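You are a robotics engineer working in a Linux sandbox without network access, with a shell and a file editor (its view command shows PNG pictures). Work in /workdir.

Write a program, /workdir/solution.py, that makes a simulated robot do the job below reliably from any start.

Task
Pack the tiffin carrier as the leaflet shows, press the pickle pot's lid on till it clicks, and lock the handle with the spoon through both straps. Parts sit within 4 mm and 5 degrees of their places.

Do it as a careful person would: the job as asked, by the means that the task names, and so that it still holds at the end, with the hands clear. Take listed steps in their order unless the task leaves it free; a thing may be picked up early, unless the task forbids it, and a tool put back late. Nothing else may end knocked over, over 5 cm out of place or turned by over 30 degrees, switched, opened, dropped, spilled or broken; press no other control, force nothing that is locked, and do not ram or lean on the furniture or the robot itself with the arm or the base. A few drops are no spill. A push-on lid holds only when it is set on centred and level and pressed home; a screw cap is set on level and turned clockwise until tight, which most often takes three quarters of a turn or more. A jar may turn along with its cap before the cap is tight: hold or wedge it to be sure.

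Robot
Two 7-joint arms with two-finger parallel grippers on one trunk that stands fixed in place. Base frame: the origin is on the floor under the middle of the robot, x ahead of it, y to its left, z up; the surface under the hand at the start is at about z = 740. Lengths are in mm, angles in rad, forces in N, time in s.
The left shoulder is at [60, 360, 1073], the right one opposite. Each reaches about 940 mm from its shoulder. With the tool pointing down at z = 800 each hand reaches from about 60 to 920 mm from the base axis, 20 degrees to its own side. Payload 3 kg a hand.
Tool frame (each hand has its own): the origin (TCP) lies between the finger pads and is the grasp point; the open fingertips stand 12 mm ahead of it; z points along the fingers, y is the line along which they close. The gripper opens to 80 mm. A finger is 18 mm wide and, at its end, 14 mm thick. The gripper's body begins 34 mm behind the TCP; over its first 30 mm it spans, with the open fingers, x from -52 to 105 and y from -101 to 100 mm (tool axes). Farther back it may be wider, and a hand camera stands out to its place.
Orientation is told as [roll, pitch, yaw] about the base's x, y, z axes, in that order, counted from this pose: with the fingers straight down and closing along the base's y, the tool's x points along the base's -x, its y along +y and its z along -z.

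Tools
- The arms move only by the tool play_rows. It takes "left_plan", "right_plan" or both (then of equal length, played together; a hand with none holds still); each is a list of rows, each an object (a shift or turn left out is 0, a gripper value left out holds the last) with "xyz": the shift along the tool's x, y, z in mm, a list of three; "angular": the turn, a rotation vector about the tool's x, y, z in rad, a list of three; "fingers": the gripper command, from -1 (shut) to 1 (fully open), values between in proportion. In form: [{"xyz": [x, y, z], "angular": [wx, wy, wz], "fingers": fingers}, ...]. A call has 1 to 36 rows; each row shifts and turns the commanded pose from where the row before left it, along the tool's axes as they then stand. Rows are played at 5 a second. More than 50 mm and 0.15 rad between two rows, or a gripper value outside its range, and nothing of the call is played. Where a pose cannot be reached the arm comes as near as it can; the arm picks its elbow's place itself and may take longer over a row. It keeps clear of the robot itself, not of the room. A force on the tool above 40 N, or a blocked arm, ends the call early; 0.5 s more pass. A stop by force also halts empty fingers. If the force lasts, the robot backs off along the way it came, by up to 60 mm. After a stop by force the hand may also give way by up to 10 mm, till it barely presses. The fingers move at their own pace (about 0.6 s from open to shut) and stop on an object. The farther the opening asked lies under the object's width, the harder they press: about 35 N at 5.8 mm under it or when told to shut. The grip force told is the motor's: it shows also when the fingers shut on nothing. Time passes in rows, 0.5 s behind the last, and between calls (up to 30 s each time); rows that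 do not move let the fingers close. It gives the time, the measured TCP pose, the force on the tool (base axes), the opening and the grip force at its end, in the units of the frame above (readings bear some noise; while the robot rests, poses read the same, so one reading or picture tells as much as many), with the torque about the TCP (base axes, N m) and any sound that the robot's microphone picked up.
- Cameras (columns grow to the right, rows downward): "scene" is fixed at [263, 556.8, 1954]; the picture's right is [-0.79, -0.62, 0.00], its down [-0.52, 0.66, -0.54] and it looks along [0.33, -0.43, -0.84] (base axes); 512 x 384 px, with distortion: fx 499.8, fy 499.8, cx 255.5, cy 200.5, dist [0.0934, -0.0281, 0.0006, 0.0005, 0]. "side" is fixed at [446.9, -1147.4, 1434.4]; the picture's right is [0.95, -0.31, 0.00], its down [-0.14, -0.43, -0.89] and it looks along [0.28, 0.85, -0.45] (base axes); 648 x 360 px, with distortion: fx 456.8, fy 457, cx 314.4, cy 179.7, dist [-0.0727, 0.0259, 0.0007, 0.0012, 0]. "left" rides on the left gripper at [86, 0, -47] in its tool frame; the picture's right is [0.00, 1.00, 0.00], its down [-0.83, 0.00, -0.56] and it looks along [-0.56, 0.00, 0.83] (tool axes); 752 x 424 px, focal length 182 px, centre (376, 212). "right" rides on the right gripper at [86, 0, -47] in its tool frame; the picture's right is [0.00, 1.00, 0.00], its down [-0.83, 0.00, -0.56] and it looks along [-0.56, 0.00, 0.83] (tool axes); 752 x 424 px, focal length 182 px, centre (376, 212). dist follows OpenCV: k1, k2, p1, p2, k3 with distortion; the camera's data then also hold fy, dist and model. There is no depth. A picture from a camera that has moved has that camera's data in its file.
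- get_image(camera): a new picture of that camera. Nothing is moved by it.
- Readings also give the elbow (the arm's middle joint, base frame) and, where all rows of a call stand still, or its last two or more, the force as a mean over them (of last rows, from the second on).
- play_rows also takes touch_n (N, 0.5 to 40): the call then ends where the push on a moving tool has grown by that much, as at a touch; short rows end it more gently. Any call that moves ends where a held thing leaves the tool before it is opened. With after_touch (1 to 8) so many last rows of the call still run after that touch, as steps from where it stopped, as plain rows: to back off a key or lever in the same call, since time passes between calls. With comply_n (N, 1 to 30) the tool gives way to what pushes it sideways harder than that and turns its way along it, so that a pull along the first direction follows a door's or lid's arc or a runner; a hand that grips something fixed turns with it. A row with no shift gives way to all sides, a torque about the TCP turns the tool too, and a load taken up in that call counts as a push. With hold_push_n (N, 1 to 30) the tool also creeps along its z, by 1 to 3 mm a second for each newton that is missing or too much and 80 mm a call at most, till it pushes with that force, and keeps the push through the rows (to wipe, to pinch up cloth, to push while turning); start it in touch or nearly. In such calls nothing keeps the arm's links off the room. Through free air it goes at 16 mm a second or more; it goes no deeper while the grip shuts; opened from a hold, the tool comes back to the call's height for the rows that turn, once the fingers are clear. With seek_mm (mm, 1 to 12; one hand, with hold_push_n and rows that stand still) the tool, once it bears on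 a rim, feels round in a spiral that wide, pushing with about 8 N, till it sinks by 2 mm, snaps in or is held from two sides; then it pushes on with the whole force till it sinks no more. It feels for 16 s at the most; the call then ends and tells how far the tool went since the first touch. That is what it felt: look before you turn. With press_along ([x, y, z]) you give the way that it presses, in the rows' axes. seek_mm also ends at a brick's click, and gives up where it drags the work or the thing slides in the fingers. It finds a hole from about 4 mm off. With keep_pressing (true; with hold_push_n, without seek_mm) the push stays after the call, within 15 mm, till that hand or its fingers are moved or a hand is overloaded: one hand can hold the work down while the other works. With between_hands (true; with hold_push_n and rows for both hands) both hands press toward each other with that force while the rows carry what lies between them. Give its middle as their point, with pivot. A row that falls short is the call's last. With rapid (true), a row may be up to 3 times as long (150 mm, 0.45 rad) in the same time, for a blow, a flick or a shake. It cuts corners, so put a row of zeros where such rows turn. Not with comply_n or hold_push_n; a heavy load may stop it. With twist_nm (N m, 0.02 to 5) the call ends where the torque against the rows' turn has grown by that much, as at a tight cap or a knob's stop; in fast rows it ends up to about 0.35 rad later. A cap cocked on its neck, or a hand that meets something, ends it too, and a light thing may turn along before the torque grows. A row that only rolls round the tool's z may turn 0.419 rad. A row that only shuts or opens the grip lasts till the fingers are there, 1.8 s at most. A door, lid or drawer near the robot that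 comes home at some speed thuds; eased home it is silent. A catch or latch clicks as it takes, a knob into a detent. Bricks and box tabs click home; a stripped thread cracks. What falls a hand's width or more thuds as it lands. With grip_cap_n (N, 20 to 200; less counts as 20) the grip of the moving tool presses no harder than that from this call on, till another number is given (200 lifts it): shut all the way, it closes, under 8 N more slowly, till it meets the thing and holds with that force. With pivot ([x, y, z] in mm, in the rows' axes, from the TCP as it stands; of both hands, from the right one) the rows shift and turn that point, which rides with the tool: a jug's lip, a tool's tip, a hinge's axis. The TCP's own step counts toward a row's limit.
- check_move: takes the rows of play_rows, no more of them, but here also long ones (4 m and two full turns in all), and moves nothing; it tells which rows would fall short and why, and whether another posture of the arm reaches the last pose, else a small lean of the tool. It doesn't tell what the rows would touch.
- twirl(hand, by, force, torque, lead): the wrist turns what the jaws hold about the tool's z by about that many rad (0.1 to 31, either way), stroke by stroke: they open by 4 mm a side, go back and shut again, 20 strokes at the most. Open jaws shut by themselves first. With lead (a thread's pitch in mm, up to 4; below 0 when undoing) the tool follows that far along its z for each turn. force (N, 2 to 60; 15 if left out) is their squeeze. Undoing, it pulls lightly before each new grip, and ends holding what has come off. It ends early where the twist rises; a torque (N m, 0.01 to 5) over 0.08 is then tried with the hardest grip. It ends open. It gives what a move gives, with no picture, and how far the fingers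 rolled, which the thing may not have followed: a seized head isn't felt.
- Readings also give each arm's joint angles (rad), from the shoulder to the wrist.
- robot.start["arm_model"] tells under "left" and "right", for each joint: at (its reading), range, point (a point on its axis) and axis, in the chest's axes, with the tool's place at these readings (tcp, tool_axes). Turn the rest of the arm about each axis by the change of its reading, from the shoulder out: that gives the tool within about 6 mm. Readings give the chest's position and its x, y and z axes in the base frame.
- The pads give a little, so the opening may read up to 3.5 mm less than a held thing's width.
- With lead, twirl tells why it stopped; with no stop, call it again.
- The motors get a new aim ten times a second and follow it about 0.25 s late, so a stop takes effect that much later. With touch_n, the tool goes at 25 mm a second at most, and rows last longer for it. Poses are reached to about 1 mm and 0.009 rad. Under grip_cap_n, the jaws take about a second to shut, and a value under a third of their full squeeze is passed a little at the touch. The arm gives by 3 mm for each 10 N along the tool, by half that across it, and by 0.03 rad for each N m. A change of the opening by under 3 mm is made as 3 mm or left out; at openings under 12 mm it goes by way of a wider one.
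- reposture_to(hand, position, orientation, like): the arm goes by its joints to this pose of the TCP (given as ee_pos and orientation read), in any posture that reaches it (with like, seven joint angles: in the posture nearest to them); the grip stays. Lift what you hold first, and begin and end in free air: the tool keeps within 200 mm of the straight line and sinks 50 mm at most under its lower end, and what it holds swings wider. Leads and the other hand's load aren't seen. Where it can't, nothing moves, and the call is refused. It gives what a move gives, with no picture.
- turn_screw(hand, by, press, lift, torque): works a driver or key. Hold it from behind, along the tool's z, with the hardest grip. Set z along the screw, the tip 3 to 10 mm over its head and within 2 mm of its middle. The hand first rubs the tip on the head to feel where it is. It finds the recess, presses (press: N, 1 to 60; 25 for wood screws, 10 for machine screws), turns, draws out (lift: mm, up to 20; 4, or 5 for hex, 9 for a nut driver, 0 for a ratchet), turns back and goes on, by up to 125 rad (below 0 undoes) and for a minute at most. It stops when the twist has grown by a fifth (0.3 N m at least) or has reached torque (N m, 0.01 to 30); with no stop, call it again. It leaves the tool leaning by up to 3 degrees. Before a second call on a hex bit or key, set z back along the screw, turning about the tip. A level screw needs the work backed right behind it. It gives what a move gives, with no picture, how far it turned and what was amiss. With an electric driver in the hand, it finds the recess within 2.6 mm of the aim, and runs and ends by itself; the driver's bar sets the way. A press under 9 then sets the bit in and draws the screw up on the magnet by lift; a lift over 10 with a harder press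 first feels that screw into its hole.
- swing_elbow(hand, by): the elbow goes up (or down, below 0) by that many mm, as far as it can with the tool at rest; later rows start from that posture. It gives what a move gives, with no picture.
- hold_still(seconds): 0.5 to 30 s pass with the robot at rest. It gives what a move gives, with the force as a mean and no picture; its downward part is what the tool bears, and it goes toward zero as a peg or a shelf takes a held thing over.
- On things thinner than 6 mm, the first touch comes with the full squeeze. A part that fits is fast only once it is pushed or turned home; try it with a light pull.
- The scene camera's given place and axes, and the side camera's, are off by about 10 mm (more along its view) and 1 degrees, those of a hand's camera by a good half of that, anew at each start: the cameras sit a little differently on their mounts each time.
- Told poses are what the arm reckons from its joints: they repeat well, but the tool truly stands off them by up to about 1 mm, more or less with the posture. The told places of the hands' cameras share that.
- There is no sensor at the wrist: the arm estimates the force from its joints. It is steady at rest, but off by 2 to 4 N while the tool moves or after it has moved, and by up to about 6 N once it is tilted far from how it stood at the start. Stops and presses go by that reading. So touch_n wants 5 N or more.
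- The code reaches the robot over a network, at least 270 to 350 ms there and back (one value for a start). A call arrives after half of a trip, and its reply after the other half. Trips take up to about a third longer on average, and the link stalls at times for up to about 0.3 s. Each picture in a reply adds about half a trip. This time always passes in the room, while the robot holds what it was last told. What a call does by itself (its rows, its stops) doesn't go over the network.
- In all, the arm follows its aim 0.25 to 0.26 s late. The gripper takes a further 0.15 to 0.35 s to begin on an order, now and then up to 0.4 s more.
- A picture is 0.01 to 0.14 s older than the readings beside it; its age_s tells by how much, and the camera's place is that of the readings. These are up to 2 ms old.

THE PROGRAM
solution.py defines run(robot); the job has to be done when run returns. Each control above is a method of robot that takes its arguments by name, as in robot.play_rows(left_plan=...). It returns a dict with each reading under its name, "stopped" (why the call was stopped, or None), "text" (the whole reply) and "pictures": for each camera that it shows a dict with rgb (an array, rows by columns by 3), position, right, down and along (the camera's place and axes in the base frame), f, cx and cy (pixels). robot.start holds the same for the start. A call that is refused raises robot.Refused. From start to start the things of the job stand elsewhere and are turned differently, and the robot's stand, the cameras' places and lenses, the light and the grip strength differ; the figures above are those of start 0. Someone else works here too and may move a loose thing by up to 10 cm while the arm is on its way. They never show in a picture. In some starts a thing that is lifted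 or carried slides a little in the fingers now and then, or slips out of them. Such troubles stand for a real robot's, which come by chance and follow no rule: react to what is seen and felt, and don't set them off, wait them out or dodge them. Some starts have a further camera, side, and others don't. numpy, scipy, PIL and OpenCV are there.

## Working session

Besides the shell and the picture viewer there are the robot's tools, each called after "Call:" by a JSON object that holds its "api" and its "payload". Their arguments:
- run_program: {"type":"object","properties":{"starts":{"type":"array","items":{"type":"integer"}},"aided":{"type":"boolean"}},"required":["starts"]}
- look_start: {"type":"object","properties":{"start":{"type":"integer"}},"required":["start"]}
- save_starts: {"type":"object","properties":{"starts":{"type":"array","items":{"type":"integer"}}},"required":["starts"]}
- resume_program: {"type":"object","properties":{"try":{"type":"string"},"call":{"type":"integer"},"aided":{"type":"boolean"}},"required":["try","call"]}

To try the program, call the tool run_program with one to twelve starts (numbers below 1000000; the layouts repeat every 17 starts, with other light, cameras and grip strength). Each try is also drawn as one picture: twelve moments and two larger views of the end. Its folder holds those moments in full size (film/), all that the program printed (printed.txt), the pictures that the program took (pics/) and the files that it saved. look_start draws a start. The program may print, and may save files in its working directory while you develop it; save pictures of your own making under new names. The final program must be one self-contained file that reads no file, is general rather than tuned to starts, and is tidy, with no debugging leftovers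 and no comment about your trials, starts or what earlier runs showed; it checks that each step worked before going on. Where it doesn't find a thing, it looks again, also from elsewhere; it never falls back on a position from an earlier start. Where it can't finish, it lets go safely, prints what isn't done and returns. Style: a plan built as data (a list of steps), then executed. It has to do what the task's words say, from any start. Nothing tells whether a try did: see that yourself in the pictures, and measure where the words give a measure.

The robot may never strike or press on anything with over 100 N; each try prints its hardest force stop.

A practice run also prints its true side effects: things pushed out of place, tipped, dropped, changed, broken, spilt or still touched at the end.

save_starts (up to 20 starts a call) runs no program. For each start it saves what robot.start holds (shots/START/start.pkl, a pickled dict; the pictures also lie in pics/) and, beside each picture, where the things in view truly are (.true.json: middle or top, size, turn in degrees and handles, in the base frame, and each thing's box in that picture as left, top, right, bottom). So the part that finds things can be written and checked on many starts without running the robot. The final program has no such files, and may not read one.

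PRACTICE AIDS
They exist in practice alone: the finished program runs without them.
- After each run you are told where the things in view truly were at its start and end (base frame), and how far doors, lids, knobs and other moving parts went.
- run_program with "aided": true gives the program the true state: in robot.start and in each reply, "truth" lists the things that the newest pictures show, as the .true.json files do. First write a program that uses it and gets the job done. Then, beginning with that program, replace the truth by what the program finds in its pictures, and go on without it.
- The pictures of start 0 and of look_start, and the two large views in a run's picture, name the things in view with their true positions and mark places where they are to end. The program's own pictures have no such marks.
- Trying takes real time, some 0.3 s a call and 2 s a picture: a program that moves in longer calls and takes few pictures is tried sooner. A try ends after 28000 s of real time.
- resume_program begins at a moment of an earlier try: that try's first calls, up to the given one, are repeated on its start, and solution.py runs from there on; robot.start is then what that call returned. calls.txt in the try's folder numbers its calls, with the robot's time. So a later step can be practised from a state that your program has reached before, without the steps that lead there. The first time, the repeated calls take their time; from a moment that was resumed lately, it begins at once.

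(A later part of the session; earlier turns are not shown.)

View /workdir/view/m1.png

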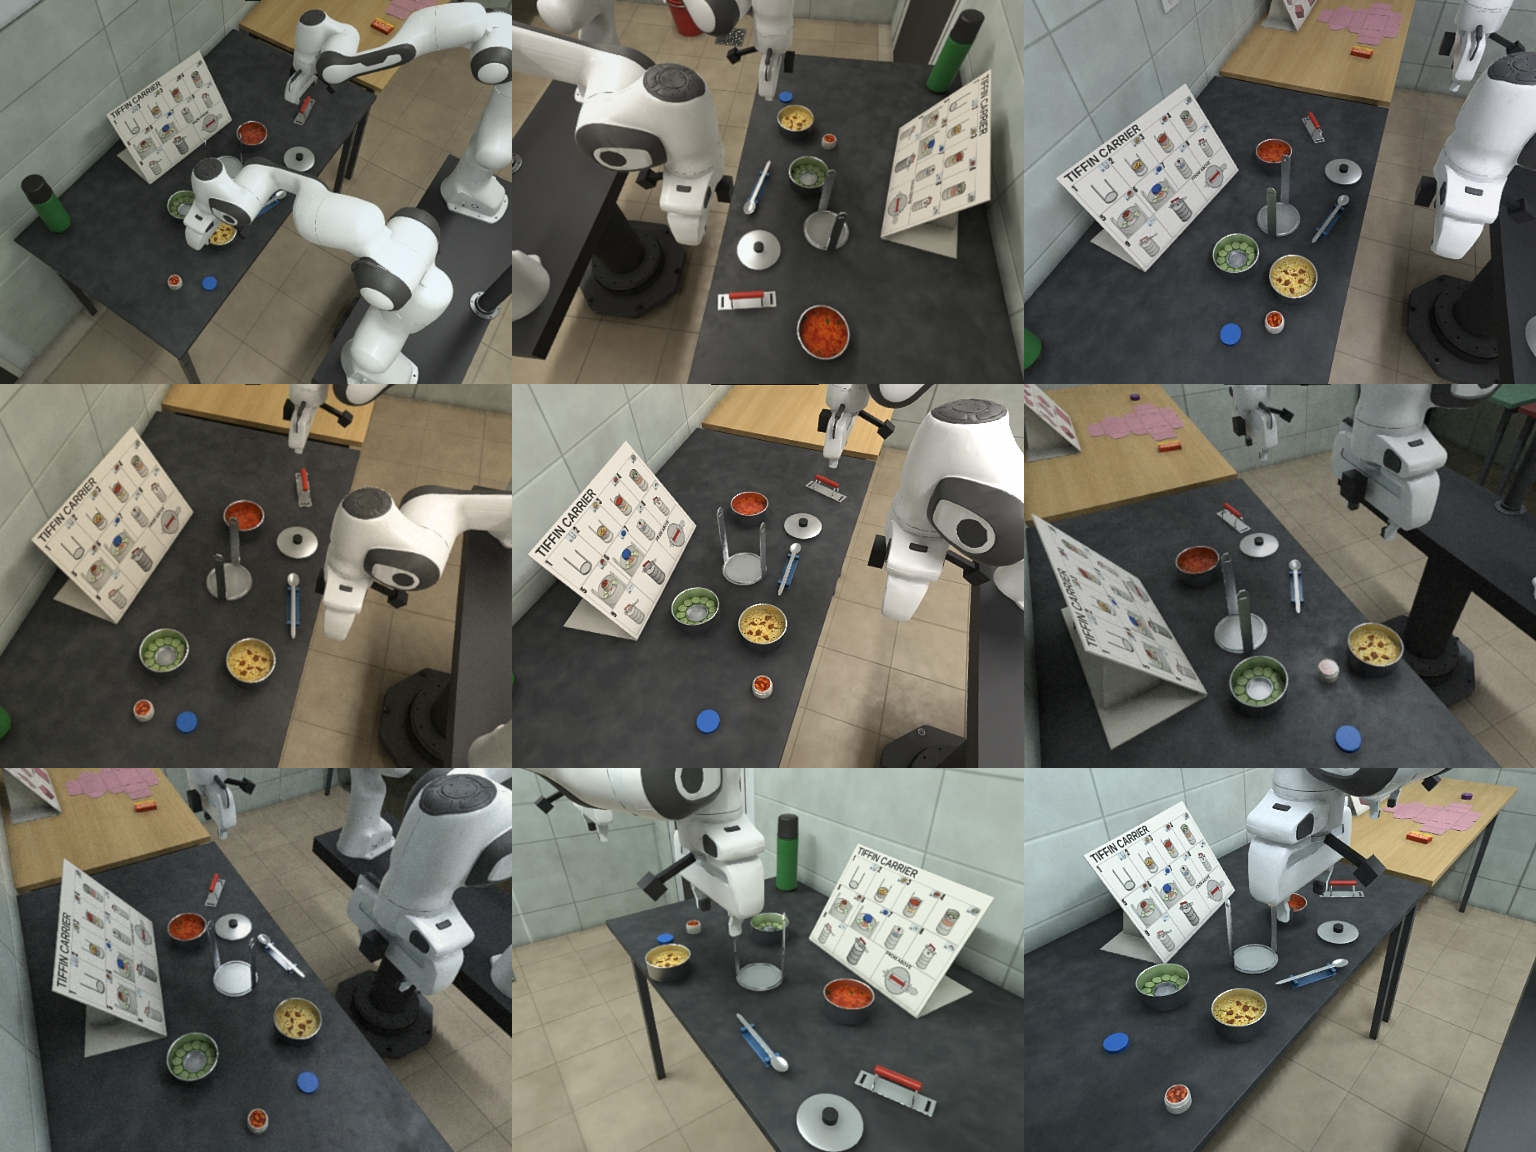

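View /workdir/view/m2.png

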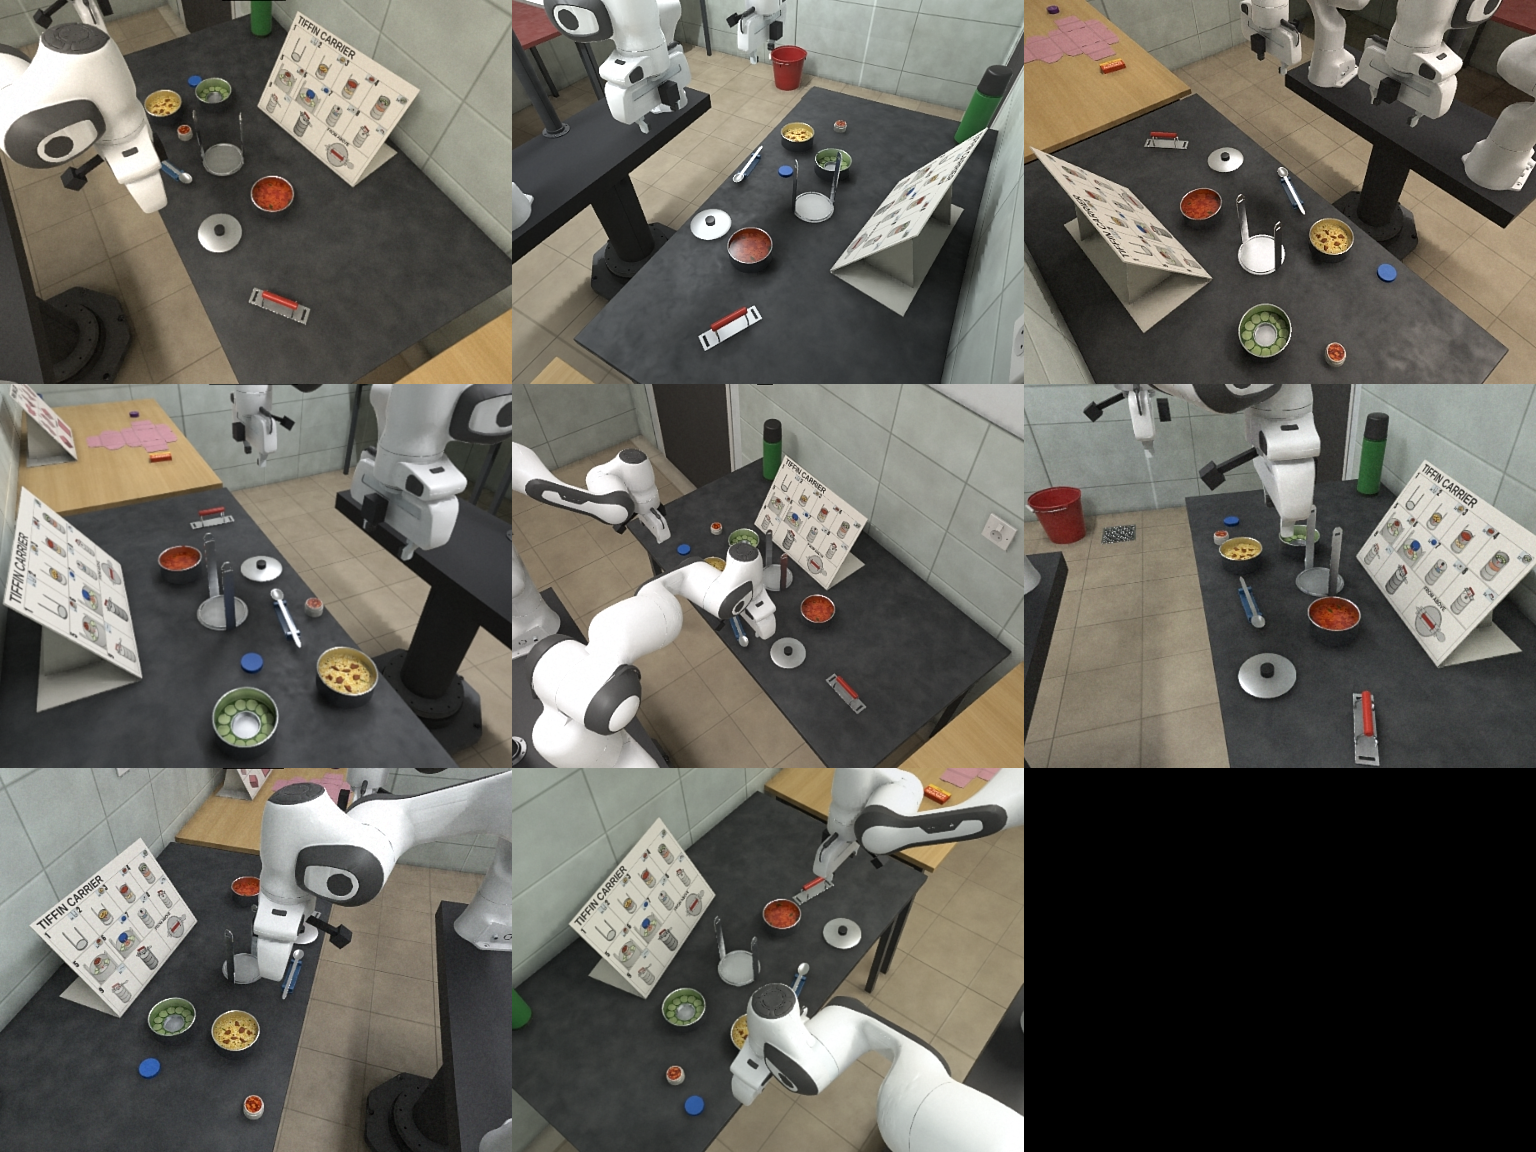

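```bash
cd /workdir; cat > dev/base.py <<'E'
import numpy as np, cv2, pickle, json
from scipy.spatial.transform import Rotation as Rot
R0=np.diag([-1.,1.,-1.])
def rpy2R(o): return Rot.from_euler('xyz',o).as_matrix()@R0
def R2rpy(R): return Rot.from_matrix(R@R0).as_euler('xyz')
def down(yaw=0,pitch=0,roll=0): return rpy2R([roll,pitch,yaw])
class Rb:
    def __init__(s,robot):
        s.r=robot; s.last=robot.start; s.n=0
    def pose(s,h): return np.array(s.last[h+'_ee_pos'],float), rpy2R(s.last[h+'_orientation'])
    def rows(s,h,way,step=40,astep=0.14):
        p,R=s.pose(h); rows=[]
        for (q,Q) in way:
            q=np.array(q,float)
            w=Rot.from_matrix(Q@R.T).as_rotvec()
            n=int(max(1,np.ceil(np.linalg.norm(q-p)/step),np.ceil(np.linalg.norm(w)/astep)))
            d=(q-p)/n; dR=Rot.from_rotvec(w/n).as_matrix()
            for i in range(n):
                rows.append({'xyz':(R.T@d).tolist(),'angular':(R.T@w/n).tolist()})
                R=dR@R
            p=q;R=Q
        return rows
    def go(s,h,way,step=40,astep=0.14,fingers=None,**kw):
        rows=s.rows(h,way,step,astep)
        if fingers is not None: rows[0]['fingers']=fingers
        for i in range(0,len(rows),36):
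            s.last=s.r.play_rows(**{h+'_plan':rows[i:i+36]},**kw)
            if s.last['stopped']: print('STOP',s.last['stopped']); break
        p,R=s.pose(h)
        print(h,'at',p,'err',np.round(p-np.array(way[-1][0]),1),np.round(Rot.from_matrix(R@way[-1][1].T).as_rotvec(),3),'F',s.last[h+'_wrist_force'],'t',s.last['time_s'],'pics',list(s.last.get('pictures',{})))
        return s.last
    def snap(s,c,name):
        r=s.r.get_image(camera=c)
        pickle.dump(r,open(name+'.pkl','wb'))
        cv2.imwrite(name+'.png',r['pictures'][c]['rgb'][:,:,::-1])
        return r
E
cat dev/base.py > solution.py; cat >> solution.py <<'E'
def run(robot):
    b=Rb(robot)
    print(dir(robot))
    r=b.go('left',[([600,350,1100],down())])
    print(r['text']); print(r.keys())
    b.go('right',[([800,-50,1100],down(0,-0.3))])
    r=b.snap('right','l1'); print(r['text']); print(r.keys())
    b.go('right',[([930,0,1050],down(0,-0.3))])
    b.snap('right','l2')
E
```

```text
(no output)
```

Call:
{"api": "run_program", "payload": {"starts": [0], "aided": true}}

```text
start 0: the program ran to its end; ended at 6 s after 5 calls; force stops 0; side effects: none; picture: runs/002_start0/film.png
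truly, at the start (base frame, mm): tiffin frame middle [831.0, -1.0, 837.0], turned -177.0 degrees; chicken rice tin middle [651.0, 153.0, 766.0], turned -88.0 degrees; curry tin middle [831.0, -208.0, 766.0], turned 103.0 degrees; salad tin middle [846.0, 207.0, 766.0], turned 78.0 degrees; pickle pot middle [746.0, 353.0, 754.0], turned 118.0 degrees; tiffin lid middle [661.0, -288.0, 754.0], turned -31.0 degrees; tiffin handle middle [830.0, -376.0, 765.0], turned 74.0 degrees; tiffin spoon middle [653.0, -28.0, 759.0], turned -75.0 degrees; pickle pot lid middle [656.0, 379.0, 746.0], turned -33.0 degrees; spoon rest middle [653.0, -28.0, 749.0], turned -75.0 degrees
truly, at the end (base frame, mm): tiffin frame middle [831.0, -1.0, 837.0], turned -177.0 degrees; chicken rice tin middle [651.0, 153.0, 766.0], turned -88.0 degrees; curry tin middle [831.0, -208.0, 766.0], turned 103.0 degrees; salad tin middle [846.0, 207.0, 766.0], turned 78.0 degrees; pickle pot middle [746.0, 353.0, 754.0], turned 118.0 degrees; tiffin lid middle [661.0, -288.0, 754.0], turned -31.0 degrees; tiffin handle middle [830.0, -376.0, 765.0], turned 74.0 degrees; tiffin spoon middle [653.0, -28.0, 759.0], turned -75.0 degrees; pickle pot lid middle [656.0, 379.0, 746.0], turned -33.0 degrees; spoon rest middle [653.0, -28.0, 749.0], turned -75.0 degrees; leaflet middle [1114.0, 58.0, 873.0], turned -76.0 degrees
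['Refused', '__class__', '__delattr__', '__dict__', '__dir__', '__doc__', '__eq__', '__firstlineno__', '__format__', '__ge__', '__getattr__', '__getattribute__', '__getstate__', '__gt__', '__hash__', '__init__', '__init_subclass__', '__le__', '__lt__', '__module__', '__ne__', '__new__', '__reduce__', '__reduce_ex__', '__repr__', '__setattr__', '__sizeof__', '__static_attributes__', '__str__', '__subclasshook__', '__weakref__', '_answer', '_n', 'start']
left at [ 600.2  350.4 1100.4] err [0.2 0.4 0.4] [-0.002  0.004  0.   ] F [-0.1, 0.2, 1.4] t 1.5 pics []
time_s: 1.5
left_ee_pos: [600.2, 350.4, 1100.4]
left_orientation: [-0.002, 0.004, 0.0]
left_wrist_force: [-0.1, 0.2, 1.4]
left_torque: [0.02, -0.06, 0.14]
left_opening: 80.0
left_grasp_force: 0.1
left_joint angles: [0.017, -0.042, 0.0, 2.04, 0.002, 1.145, 0.016]
left_elbow: [128.8, 359.0, 1392.0]
right_ee_pos: [665.1, -217.8, 1095.4]
right_orientation: [0.0, -0.001, 0.0]
right_wrist_force: [1.2, -0.4, 0.0]
right_torque: [0.17, -0.07, -0.02]
right_opening: 80.0
right_grasp_force: 0.1
right_joint angles: [0.155, 0.208, 0.082, 1.737, -0.019, 1.196, 0.243]
right_elbow: [202.9, -330.9, 1365.2]
left joints allow a turn about the tool's z of: [3.665, -1.92]
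chest position: [-0.0, -0.1, 1073.0]
chest axes: [[1.0, 0.0, 0.0001], [0.0, 1.0, 0.0001], [-0.0001, -0.0001, 1.0]]
dict_keys(['stopped', 'text', 'time_s', 'left_ee_pos', 'left_orientation', 'left_wrist_force', 'left_torque', 'left_opening', 'left_grasp_force', 'left_joint angles', 'left_elbow', 'right_ee_pos', 'right_orientation', 'right_wrist_force', 'right_torque', 'right_opening', 'right_grasp_force', 'right_joint angles', 'right_elbow', "left joints allow a turn about the tool's z of", 'chest position', 'chest axes', 'truth', 'pictures'])
right at [ 799.3  -49.5 1100.1] err [-0.7  0.5  0.1] [-0.     0.004  0.002] F [1.0, -0.8, 2.9] t 3.5 pics []
taken
dict_keys(['stopped', 'text', 'taken', 'truth', 'pictures'])
right at [ 830.9  -37.9 1086.3] err [-99.1 -37.9  36.3] [-0.004 -0.002  0.003] F [2.5, 0.5, 1.8] t 5.6 pics []
```

```bash
cd /workdir; ls -R runs | head -50; cat runs/002_start0/calls.txt
```

```text
runs:
002_start0

runs/002_start0:
calls.txt
film
film.png
l1.pkl
l1.png
l2.pkl
l2.png
pics
printed.txt
solution.py

runs/002_start0/film:
00_0s.png
01_0s.png
02_0s.png
03_6s.png
04_6s.png
05_6s.png
06_6s.png
07_6s.png
08_6s.png
09_6s.png
10_6s.png
11_6s.png

runs/002_start0/pics:
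000_left.json
000_left.png
000_right.json
000_right.png
000_scene.json
000_scene.png
000_side.json
000_side.png
003_right.json
003_right.png
006_right.json
006_right.png
1 1.5 s play_rows
2 3.5 s play_rows
3 3.9 s get_image
4 5.6 s play_rows
5 6.0 s get_image
```

View /workdir/runs/002_start0/film.png

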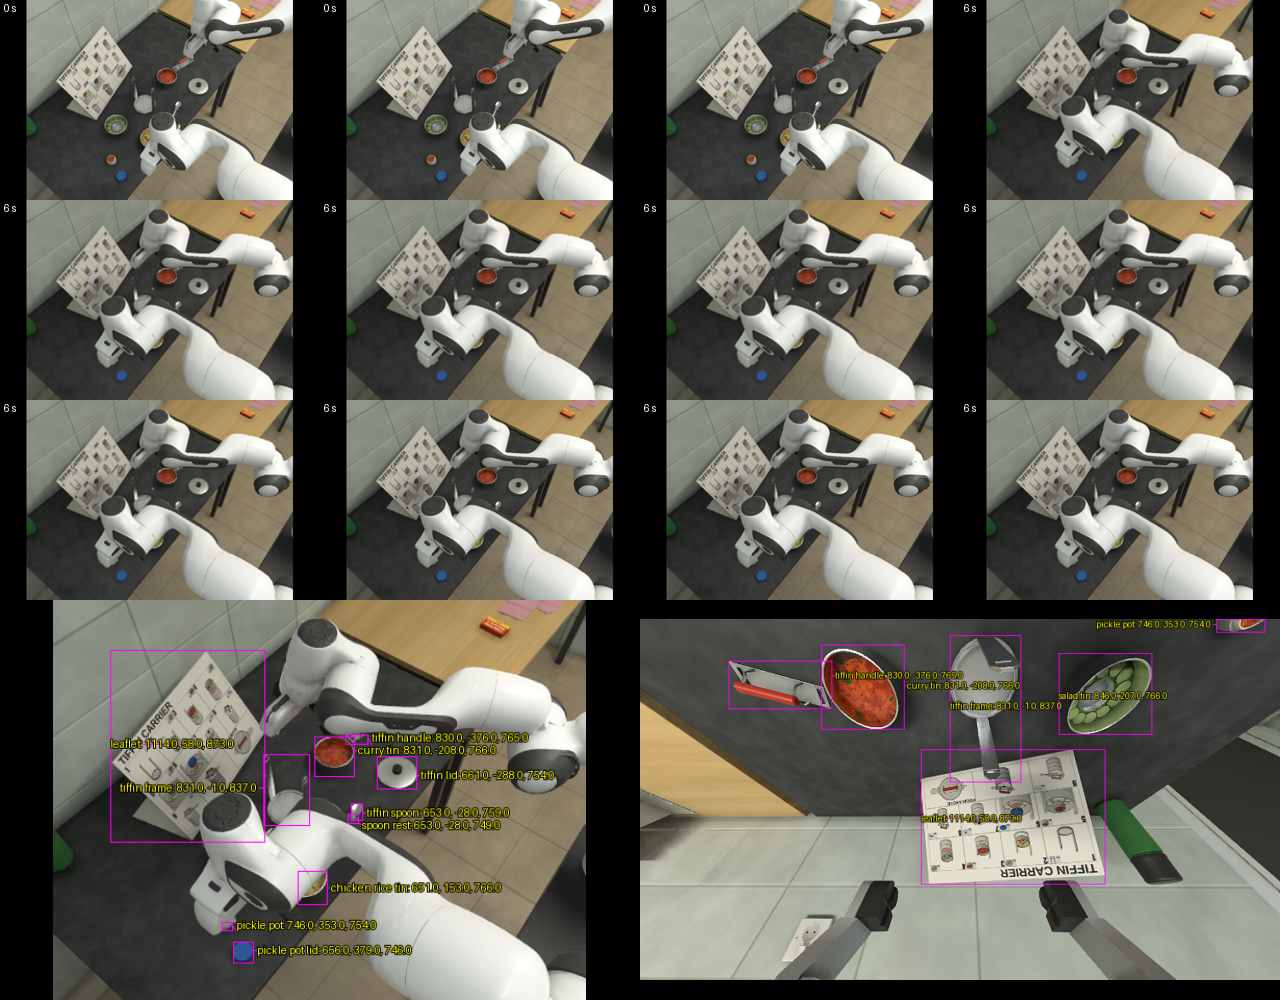

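```bash
cd /workdir; cat dev/base.py > solution.py; cat >> solution.py <<'E'
def run(robot):
    b=Rb(robot)
    b.go('right',[([550,-350,1100],down())])
    b.go('left',[([750,200,1100],down(-0.1,-0.3)),([900,130,1050],down(-0.15,-0.45))])
    r=b.snap('left','l1')
    b.go('left',[([970,160,1000],down(-0.0,-0.6))])
    b.snap('left','l2')
    b.go('left',[([990,170,930],down(-0.0,-0.7))])
    b.snap('left','l3')
    b.go('left',[([950,60,1020],down(-0.3,-0.7))])
    b.snap('left','l4')
E
```

```text
(no output)
```

Call:
{"api": "run_program", "payload": {"starts": [0], "aided": true}}

```text
start 0: the program ran to its end; ended at 11 s after 9 calls; force stops 0; side effects: none; picture: runs/003_start0/film.png
truly, at the start (base frame, mm): tiffin frame middle [831.0, -1.0, 837.0], turned -177.0 degrees; chicken rice tin middle [651.0, 153.0, 766.0], turned -88.0 degrees; curry tin middle [831.0, -208.0, 766.0], turned 103.0 degrees; salad tin middle [846.0, 207.0, 766.0], turned 78.0 degrees; pickle pot middle [746.0, 353.0, 754.0], turned 118.0 degrees; tiffin lid middle [661.0, -288.0, 754.0], turned -31.0 degrees; tiffin handle middle [830.0, -376.0, 765.0], turned 74.0 degrees; tiffin spoon middle [653.0, -28.0, 759.0], turned -75.0 degrees; pickle pot lid middle [656.0, 379.0, 746.0], turned -33.0 degrees; spoon rest middle [653.0, -28.0, 749.0], turned -75.0 degrees
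truly, at the end (base frame, mm): tiffin frame middle [831.0, -1.0, 837.0], turned -177.0 degrees; chicken rice tin middle [651.0, 153.0, 766.0], turned -88.0 degrees; curry tin middle [831.0, -208.0, 766.0], turned 103.0 degrees; salad tin middle [846.0, 207.0, 766.0], turned 78.0 degrees; pickle pot middle [746.0, 353.0, 754.0], turned 118.0 degrees; tiffin lid middle [661.0, -288.0, 754.0], turned -31.0 degrees; tiffin handle middle [830.0, -376.0, 765.0], turned 74.0 degrees; tiffin spoon middle [653.0, -28.0, 759.0], turned -75.0 degrees; pickle pot lid middle [656.0, 379.0, 746.0], turned -33.0 degrees; leaflet middle [1114.0, 58.0, 873.0], turned -76.0 degrees; spoon rest middle [653.0, -28.0, 749.0], turned -75.0 degrees
right at [ 550.1 -349.3 1099.7] err [ 0.1  0.7 -0.3] [ 0.002 -0.003  0.   ] F [1.8, -1.2, 1.4] t 1.7 pics []
left at [ 899.9  129.7 1050.8] err [-0.1 -0.3  0.8] [-0.001  0.002  0.001] F [-1.0, 0.9, -1.3] t 5.1 pics []
left at [ 918.3  138.1 1035.8] err [-51.7 -21.9  35.8] [ 0.008  0.104 -0.105] F [-0.2, 0.6, 0.1] t 7.0 pics []
left at [ 923.5  141.6 1026.4] err [-66.5 -28.4  96.4] [ 0.012  0.187 -0.098] F [0.2, 2.0, -0.2] t 8.5 pics []
left at [ 925.1  133.5 1025.5] err [-24.9  73.5   5.5] [0.032 0.165 0.185] F [0.1, 1.2, 0.4] t 10.3 pics []
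```

```bash
cd /workdir; python3 -c "
import cv2
i=cv2.imread('runs/003_start0/l4.png')[::-1,::-1]
cv2.imwrite('view/a.png',cv2.resize(i,None,fx=2,fy=2,interpolation=cv2.INTER_CUBIC))"
```

```text
(no output)
```

View /workdir/view/a.png

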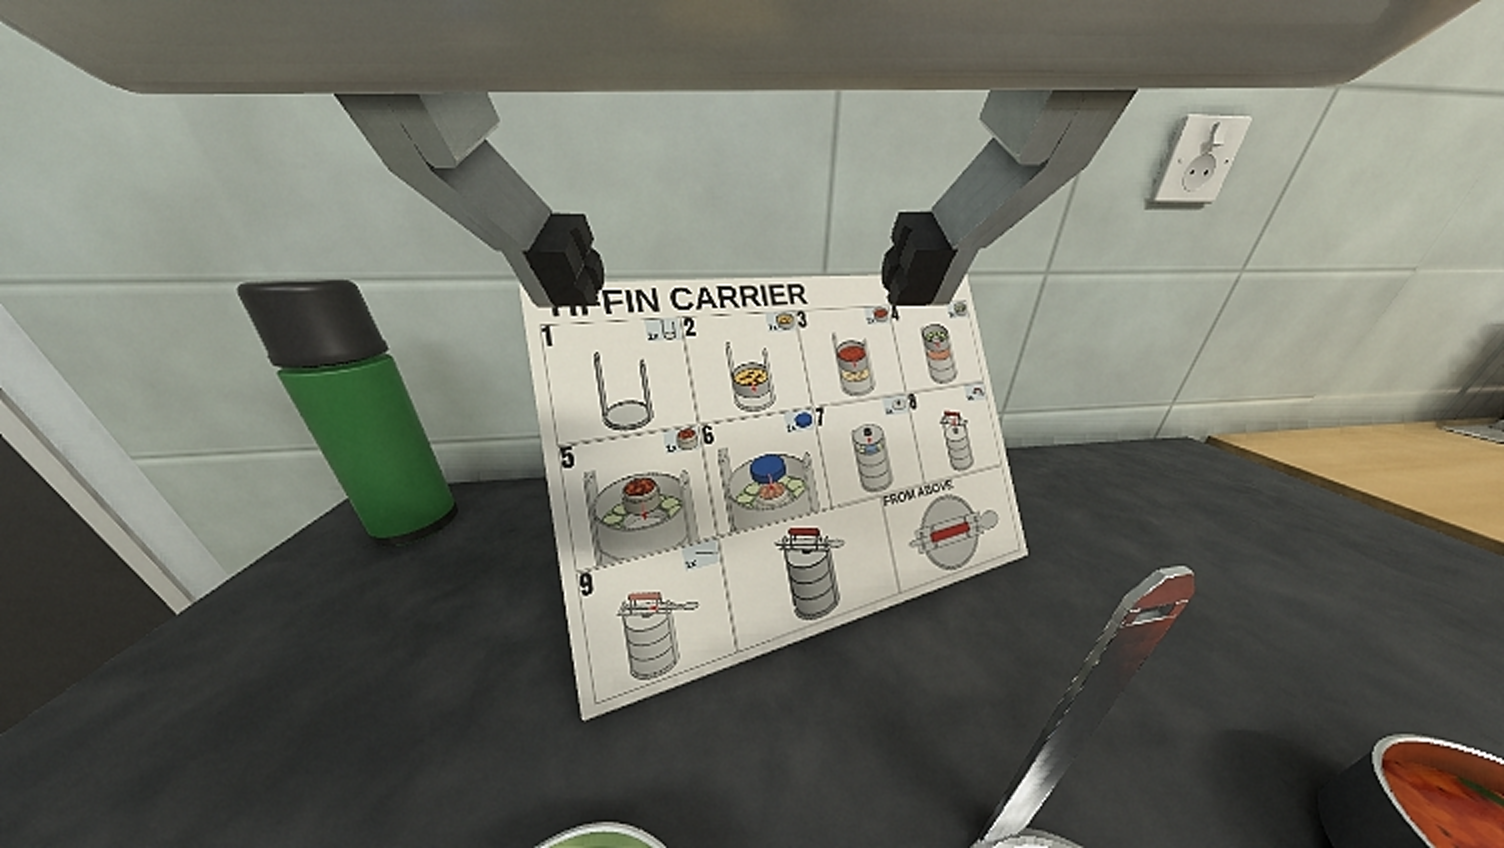

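```bash
cd /workdir; python3 -c "
import cv2
i=cv2.imread('runs/003_start0/l4.png')[::-1,::-1][130:365,255:520]
cv2.imwrite('view/a.png',cv2.resize(i,None,fx=5,fy=5,interpolation=cv2.INTER_CUBIC))"
```

```text
(no output)
```

View /workdir/view/a.png

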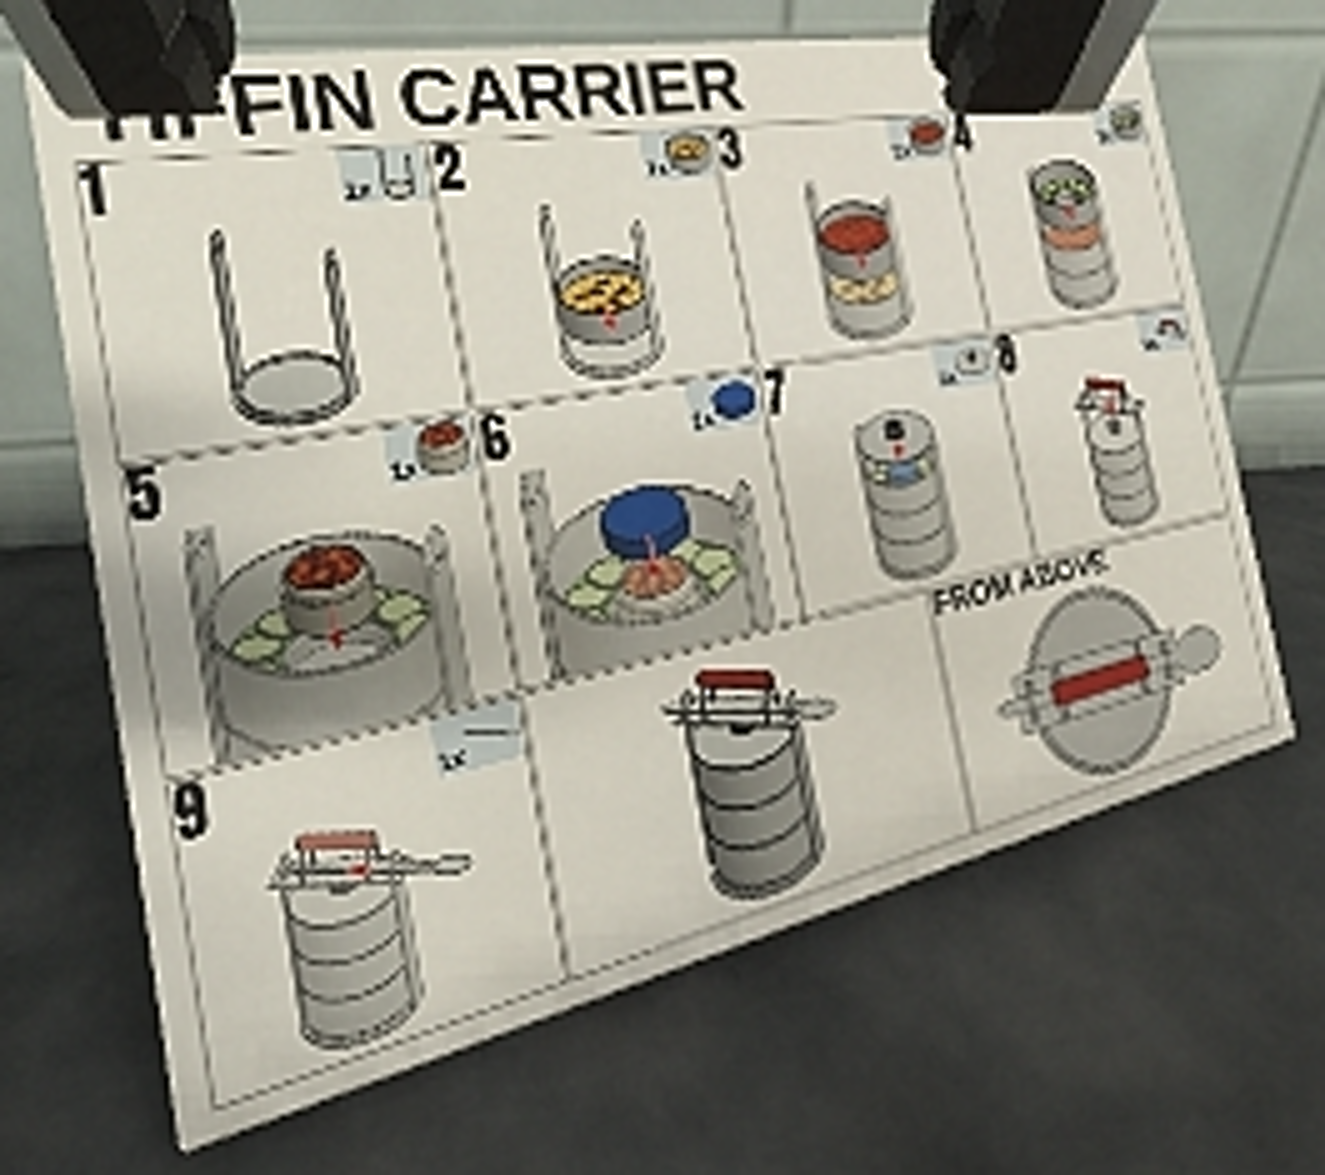

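```bash
cd /workdir; cat >> dev/base.py <<'E'
CAM_P=np.array([86,0,-47.]); 
_a=np.arctan2(0.5624,0.8269)
CAM_R=np.array([[0,1,0],[-np.cos(_a),0,-np.sin(_a)],[-np.sin(_a),0,np.cos(_a)]]).T
def look(target,dist,yaw,elev):
    """camera looks along heading yaw, elev rad below the horizon"""
    R=down(yaw,elev-(np.pi/2-_a))
    al=R@CAM_R[:,2]
    c=np.array(target,float)-dist*al
    return c-R@CAM_P,R
E
cat dev/base.py > solution.py; cat >> solution.py <<'E'
def run(robot):
    b=Rb(robot)
    D=np.radians
    def v(h,name,t,dist,yaw,el,via=None):
        p,R=look(t,dist,D(yaw),D(el))
        way=[(p,R)]
        if via is not None:
            p0,R0_=b.pose(h)
            way=[([p0[0],p0[1],via],R0_),([p[0],p[1],via],R),(p,R)]
        b.go(h,way); b.snap(h,name)
    b.go('left',[([500,400,1100],down())])
    H=[639,-367,765]
    v('right','h1',H,140,53,80,1000)
    v('right','h2',H,140,53,40)
    v('right','h3',H,140,53,25)
    v('right','h4',H,130,-37,40,900)
    v('right','h5',H,130,-37,25)
    v('right','h6',H,130,-37,80)
    L=[653,-184,755]
    v('right','l1',L,150,0,70,900)
    v('right','l2',L,160,30,25,900)
    S=[584,-2,758]
    v('right','s1',S,130,11,80,1000)
    v('right','s2',S,130,11,45)
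    v('right','s3',S,130,11,25)
    F=[730,1,925]
    v('right','f1',F,190,33,75,1050)
    v('right','f2',F,160,33,30)
    v('right','f3',F,190,-27,30,1050)
    v('right','f4',[730,1,900],250,33,60,1050)
    b.go('right',[([500,-400,1100],down())])
    v('left','f5',F,190,-57,30,1050)
    v('left','f6',F,190,-57,15)
    v('left','p1',[846,370,755],130,0,50,1050)
    v('left','p2',[709,347,745],125,0,60,900)
    v('left','p3',[709,347,745],135,0,30,900)
    v('left','t1',[658,214,780],160,0,70,900)
    v('left','t2',[658,214,770],190,0,25,900)
    v('left','t3',[919,189,780],200,-10,50,950)
E
```

```text
(no output)
```

Call:
{"api": "run_program", "payload": {"starts": [7], "aided": true}}

```text
start 7: the program ran to its end; ended at 83 s after 48 calls; force stops 0; side effects: none; picture: runs/004_start7/film.png
truly, at the start (base frame, mm): tiffin frame middle [730.0, 1.0, 837.0], turned -57.0 degrees; chicken rice tin middle [658.0, 214.0, 766.0], turned -37.0 degrees; curry tin middle [790.0, -207.0, 766.0], turned 178.0 degrees; salad tin middle [919.0, 189.0, 766.0], turned -147.0 degrees; pickle pot middle [846.0, 370.0, 754.0], turned 6.0 degrees; tiffin lid middle [653.0, -184.0, 754.0], turned 3.0 degrees; tiffin handle middle [639.0, -367.0, 765.0], turned 53.0 degrees; tiffin spoon middle [584.0, -2.0, 759.0], turned -79.0 degrees; pickle pot lid middle [709.0, 347.0, 746.0], turned 91.0 degrees; spoon rest middle [584.0, -2.0, 749.0], turned -79.0 degrees; leaflet middle [1010.0, -138.0, 873.0], turned -101.0 degrees
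truly, at the end (base frame, mm): tiffin frame middle [726.0, 8.0, 837.0], turned -66.0 degrees; chicken rice tin middle [658.0, 214.0, 766.0], turned -37.0 degrees; curry tin middle [790.0, -207.0, 766.0], turned 178.0 degrees; salad tin middle [919.0, 189.0, 766.0], turned -147.0 degrees; pickle pot middle [846.0, 370.0, 754.0], turned 6.0 degrees; tiffin lid middle [653.0, -184.0, 754.0], turned 3.0 degrees; tiffin handle middle [639.0, -367.0, 765.0], turned 53.0 degrees; tiffin spoon middle [584.0, -2.0, 759.0], turned -79.0 degrees; pickle pot lid middle [709.0, 347.0, 746.0], turned 91.0 degrees; leaflet middle [1010.0, -138.0, 873.0], turned -101.0 degrees; spoon rest middle [584.0, -2.0, 749.0], turned -79.0 degrees; flask cup middle [1150.0, 490.0, 972.0], turned -90.0 degrees; vacuum flask middle [1150.0, 490.0, 866.0], turned -90.0 degrees

right at [ 632.2 -376.3  832.9] err [ 0.2  0.  -0.2] [ 0.002 -0.004  0.001] F [-1.5, -1.4, -0.5] t 7.5 pics []
right at [ 621.6 -389.4  828. ] err [0.  0.7 0.2] [-0.002  0.007  0.003] F [-0.1, -2.2, 0.0] t 9.9 pics []
right at [ 635.1 -365.7  826.3] err [-0.7 -1.1 -0.4] [ 0.003 -0.004 -0.001] F [-0.2, -1.2, -0.2] t 15.2 pics []
right at [ 622.6 -355.8  823.6] err [-0.5 -0.8  0. ] [0.002 0.003 0.004] F [-0.8, -0.4, 0.3] t 16.9 pics []
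right at [ 668.7 -388.8  815. ] err [0.5 0.2 0.1] [-0.001 -0.004 -0.004] F [0.3, -0.4, -0.4] t 19.8 pics []
right at [ 673.6 -183.8  829.1] err [ 0.1  0.2 -0.2] [0.    0.003 0.   ] F [-1.8, 0.0, -0.3] t 23.5 pics []
right at [ 611.7 -207.5  825.7] err [-0.5  0.  -0.5] [-0.002  0.003  0.003] F [0.2, -1.5, -0.1] t 27.1 pics []
right at [620.3   4.6 808.1] err [ 0.4 -0.4  0.2] [-0.002 -0.     0.001] F [-2.3, -1.3, -0.3] t 32.1 pics []
right at [585.6  -1.7 820. ] err [0.3 0.  0.2] [ 0.    -0.002 -0.007] F [-3.0, -0.2, -0.5] t 34.5 pics []
right at [564.6  -5.3 816.3] err [ 0.1  0.5 -0.3] [0.004 0.001 0.01 ] F [-0.9, 0.3, 1.9] t 36.6 pics []
right at [ 707.     6.  1049.5] err [-36.9  -4.   13.7] [ 0.059 -0.158 -0.072] F [-1.6, 0.5, -0.7] t 41.0 pics []
right at [ 695.8  -21.3 1000.3] err [-0.1 -0.1  0.2] [ 0.001  0.004 -0.002] F [-2.2, -1.0, 0.6] t 43.9 pics []
right at [ 670.5   31.3 1015. ] err [-0.1  0.  -0.1] [ 0.001 -0.003  0.002] F [-1.5, 0.6, -0.3] t 47.5 pics []
right at [ 694.7  -22.5 1063. ] err [ 0.5 -0.2 -0.3] [-0.001  0.005 -0.002] F [-2.2, -0.4, -1.2] t 51.1 pics []
right at [ 499.6 -400.1 1099.8] err [-0.4 -0.1 -0.2] [-0.002 -0.007  0.002] F [-2.1, -1.5, -1.3] t 54.6 pics []
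left at [ 693.1   57.  1015.1] err [-0.6  0.1  0. ] [-0.002  0.004 -0.003] F [-0.9, -0.1, 0.6] t 58.2 pics []
left at [682.8  74.5 995.4] err [ 0.6 -0.1  0.6] [-0.002 -0.007  0.006] F [-0.8, -1.7, -0.4] t 59.9 pics []
left at [853.3 370.8 817.3] err [0.6 0.8 0.8] [ 0.002  0.001 -0.005] F [0.1, 0.8, -0.5] t 64.7 pics []
left at [729.4 346.7 800.2] err [ 0.6 -0.3  0.1] [ 0.003 -0.001  0.002] F [-0.8, 0.0, 0.2] t 68.0 pics []
left at [689.3 347.2 807.8] err [-0.7  0.2  0.2] [-0.002  0.003  0.001] F [0.7, -0.5, 0.9] t 71.4 pics []
left at [674.6 213.9 863.1] err [-0.5 -0.1 -0.6] [ 0.003 -0.    -0.001] F [-0.9, 0.4, 1.2] t 74.7 pics []
left at [583.9 213.9 854.2] err [ 0.2 -0.1  0.3] [-0.003 -0.002 -0.   ] F [-1.1, -0.3, 0.4] t 77.9 pics []
left at [870.8 196.7 948.2] err [-10.5   1.1  53.1] [-0.002 -0.014  0.009] F [-0.9, 0.5, 0.0] t 81.9 pics []
```

```bash
cd /workdir; cat > dev/crop.py <<'E'
import sys,cv2,numpy as np
# usage: out cols scale x0 y0 x1 y1 files (picture turned by 180 deg first)
out,cols,sc=sys.argv[1],int(sys.argv[2]),float(sys.argv[3]); x0,y0,x1,y1=map(int,sys.argv[4:8])
ims=[]
for f in sys.argv[8:]:
    i=cv2.imread(f)[::-1,::-1][y0:y1,x0:x1]
    i=cv2.resize(i,None,fx=sc,fy=sc,interpolation=cv2.INTER_CUBIC if sc>=1 else cv2.INTER_AREA)
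    cv2.putText(i,f.split('/')[-1][:-4],(4,14),0,0.5,(0,255,255),1)
    ims.append(i)
h,w=ims[0].shape[:2]; rows=(len(ims)+cols-1)//cols
M=np.zeros((rows*h,cols*w,3),np.uint8)
for k,i in enumerate(ims): M[k//cols*h:(k//cols+1)*h,k%cols*w:(k%cols+1)*w]=i
cv2.imwrite(out,M)
E
python3 dev/crop.py view/a.png 2 3 246 140 506 290 runs/004_start7/h{1,2,3,4,5,6}.png
python3 dev/crop.py view/b.png 2 2.3 206 140 546 290 runs/004_start7/{s1,s2,s3,l1,l2,t2}.png
```

```text
(no output)
```

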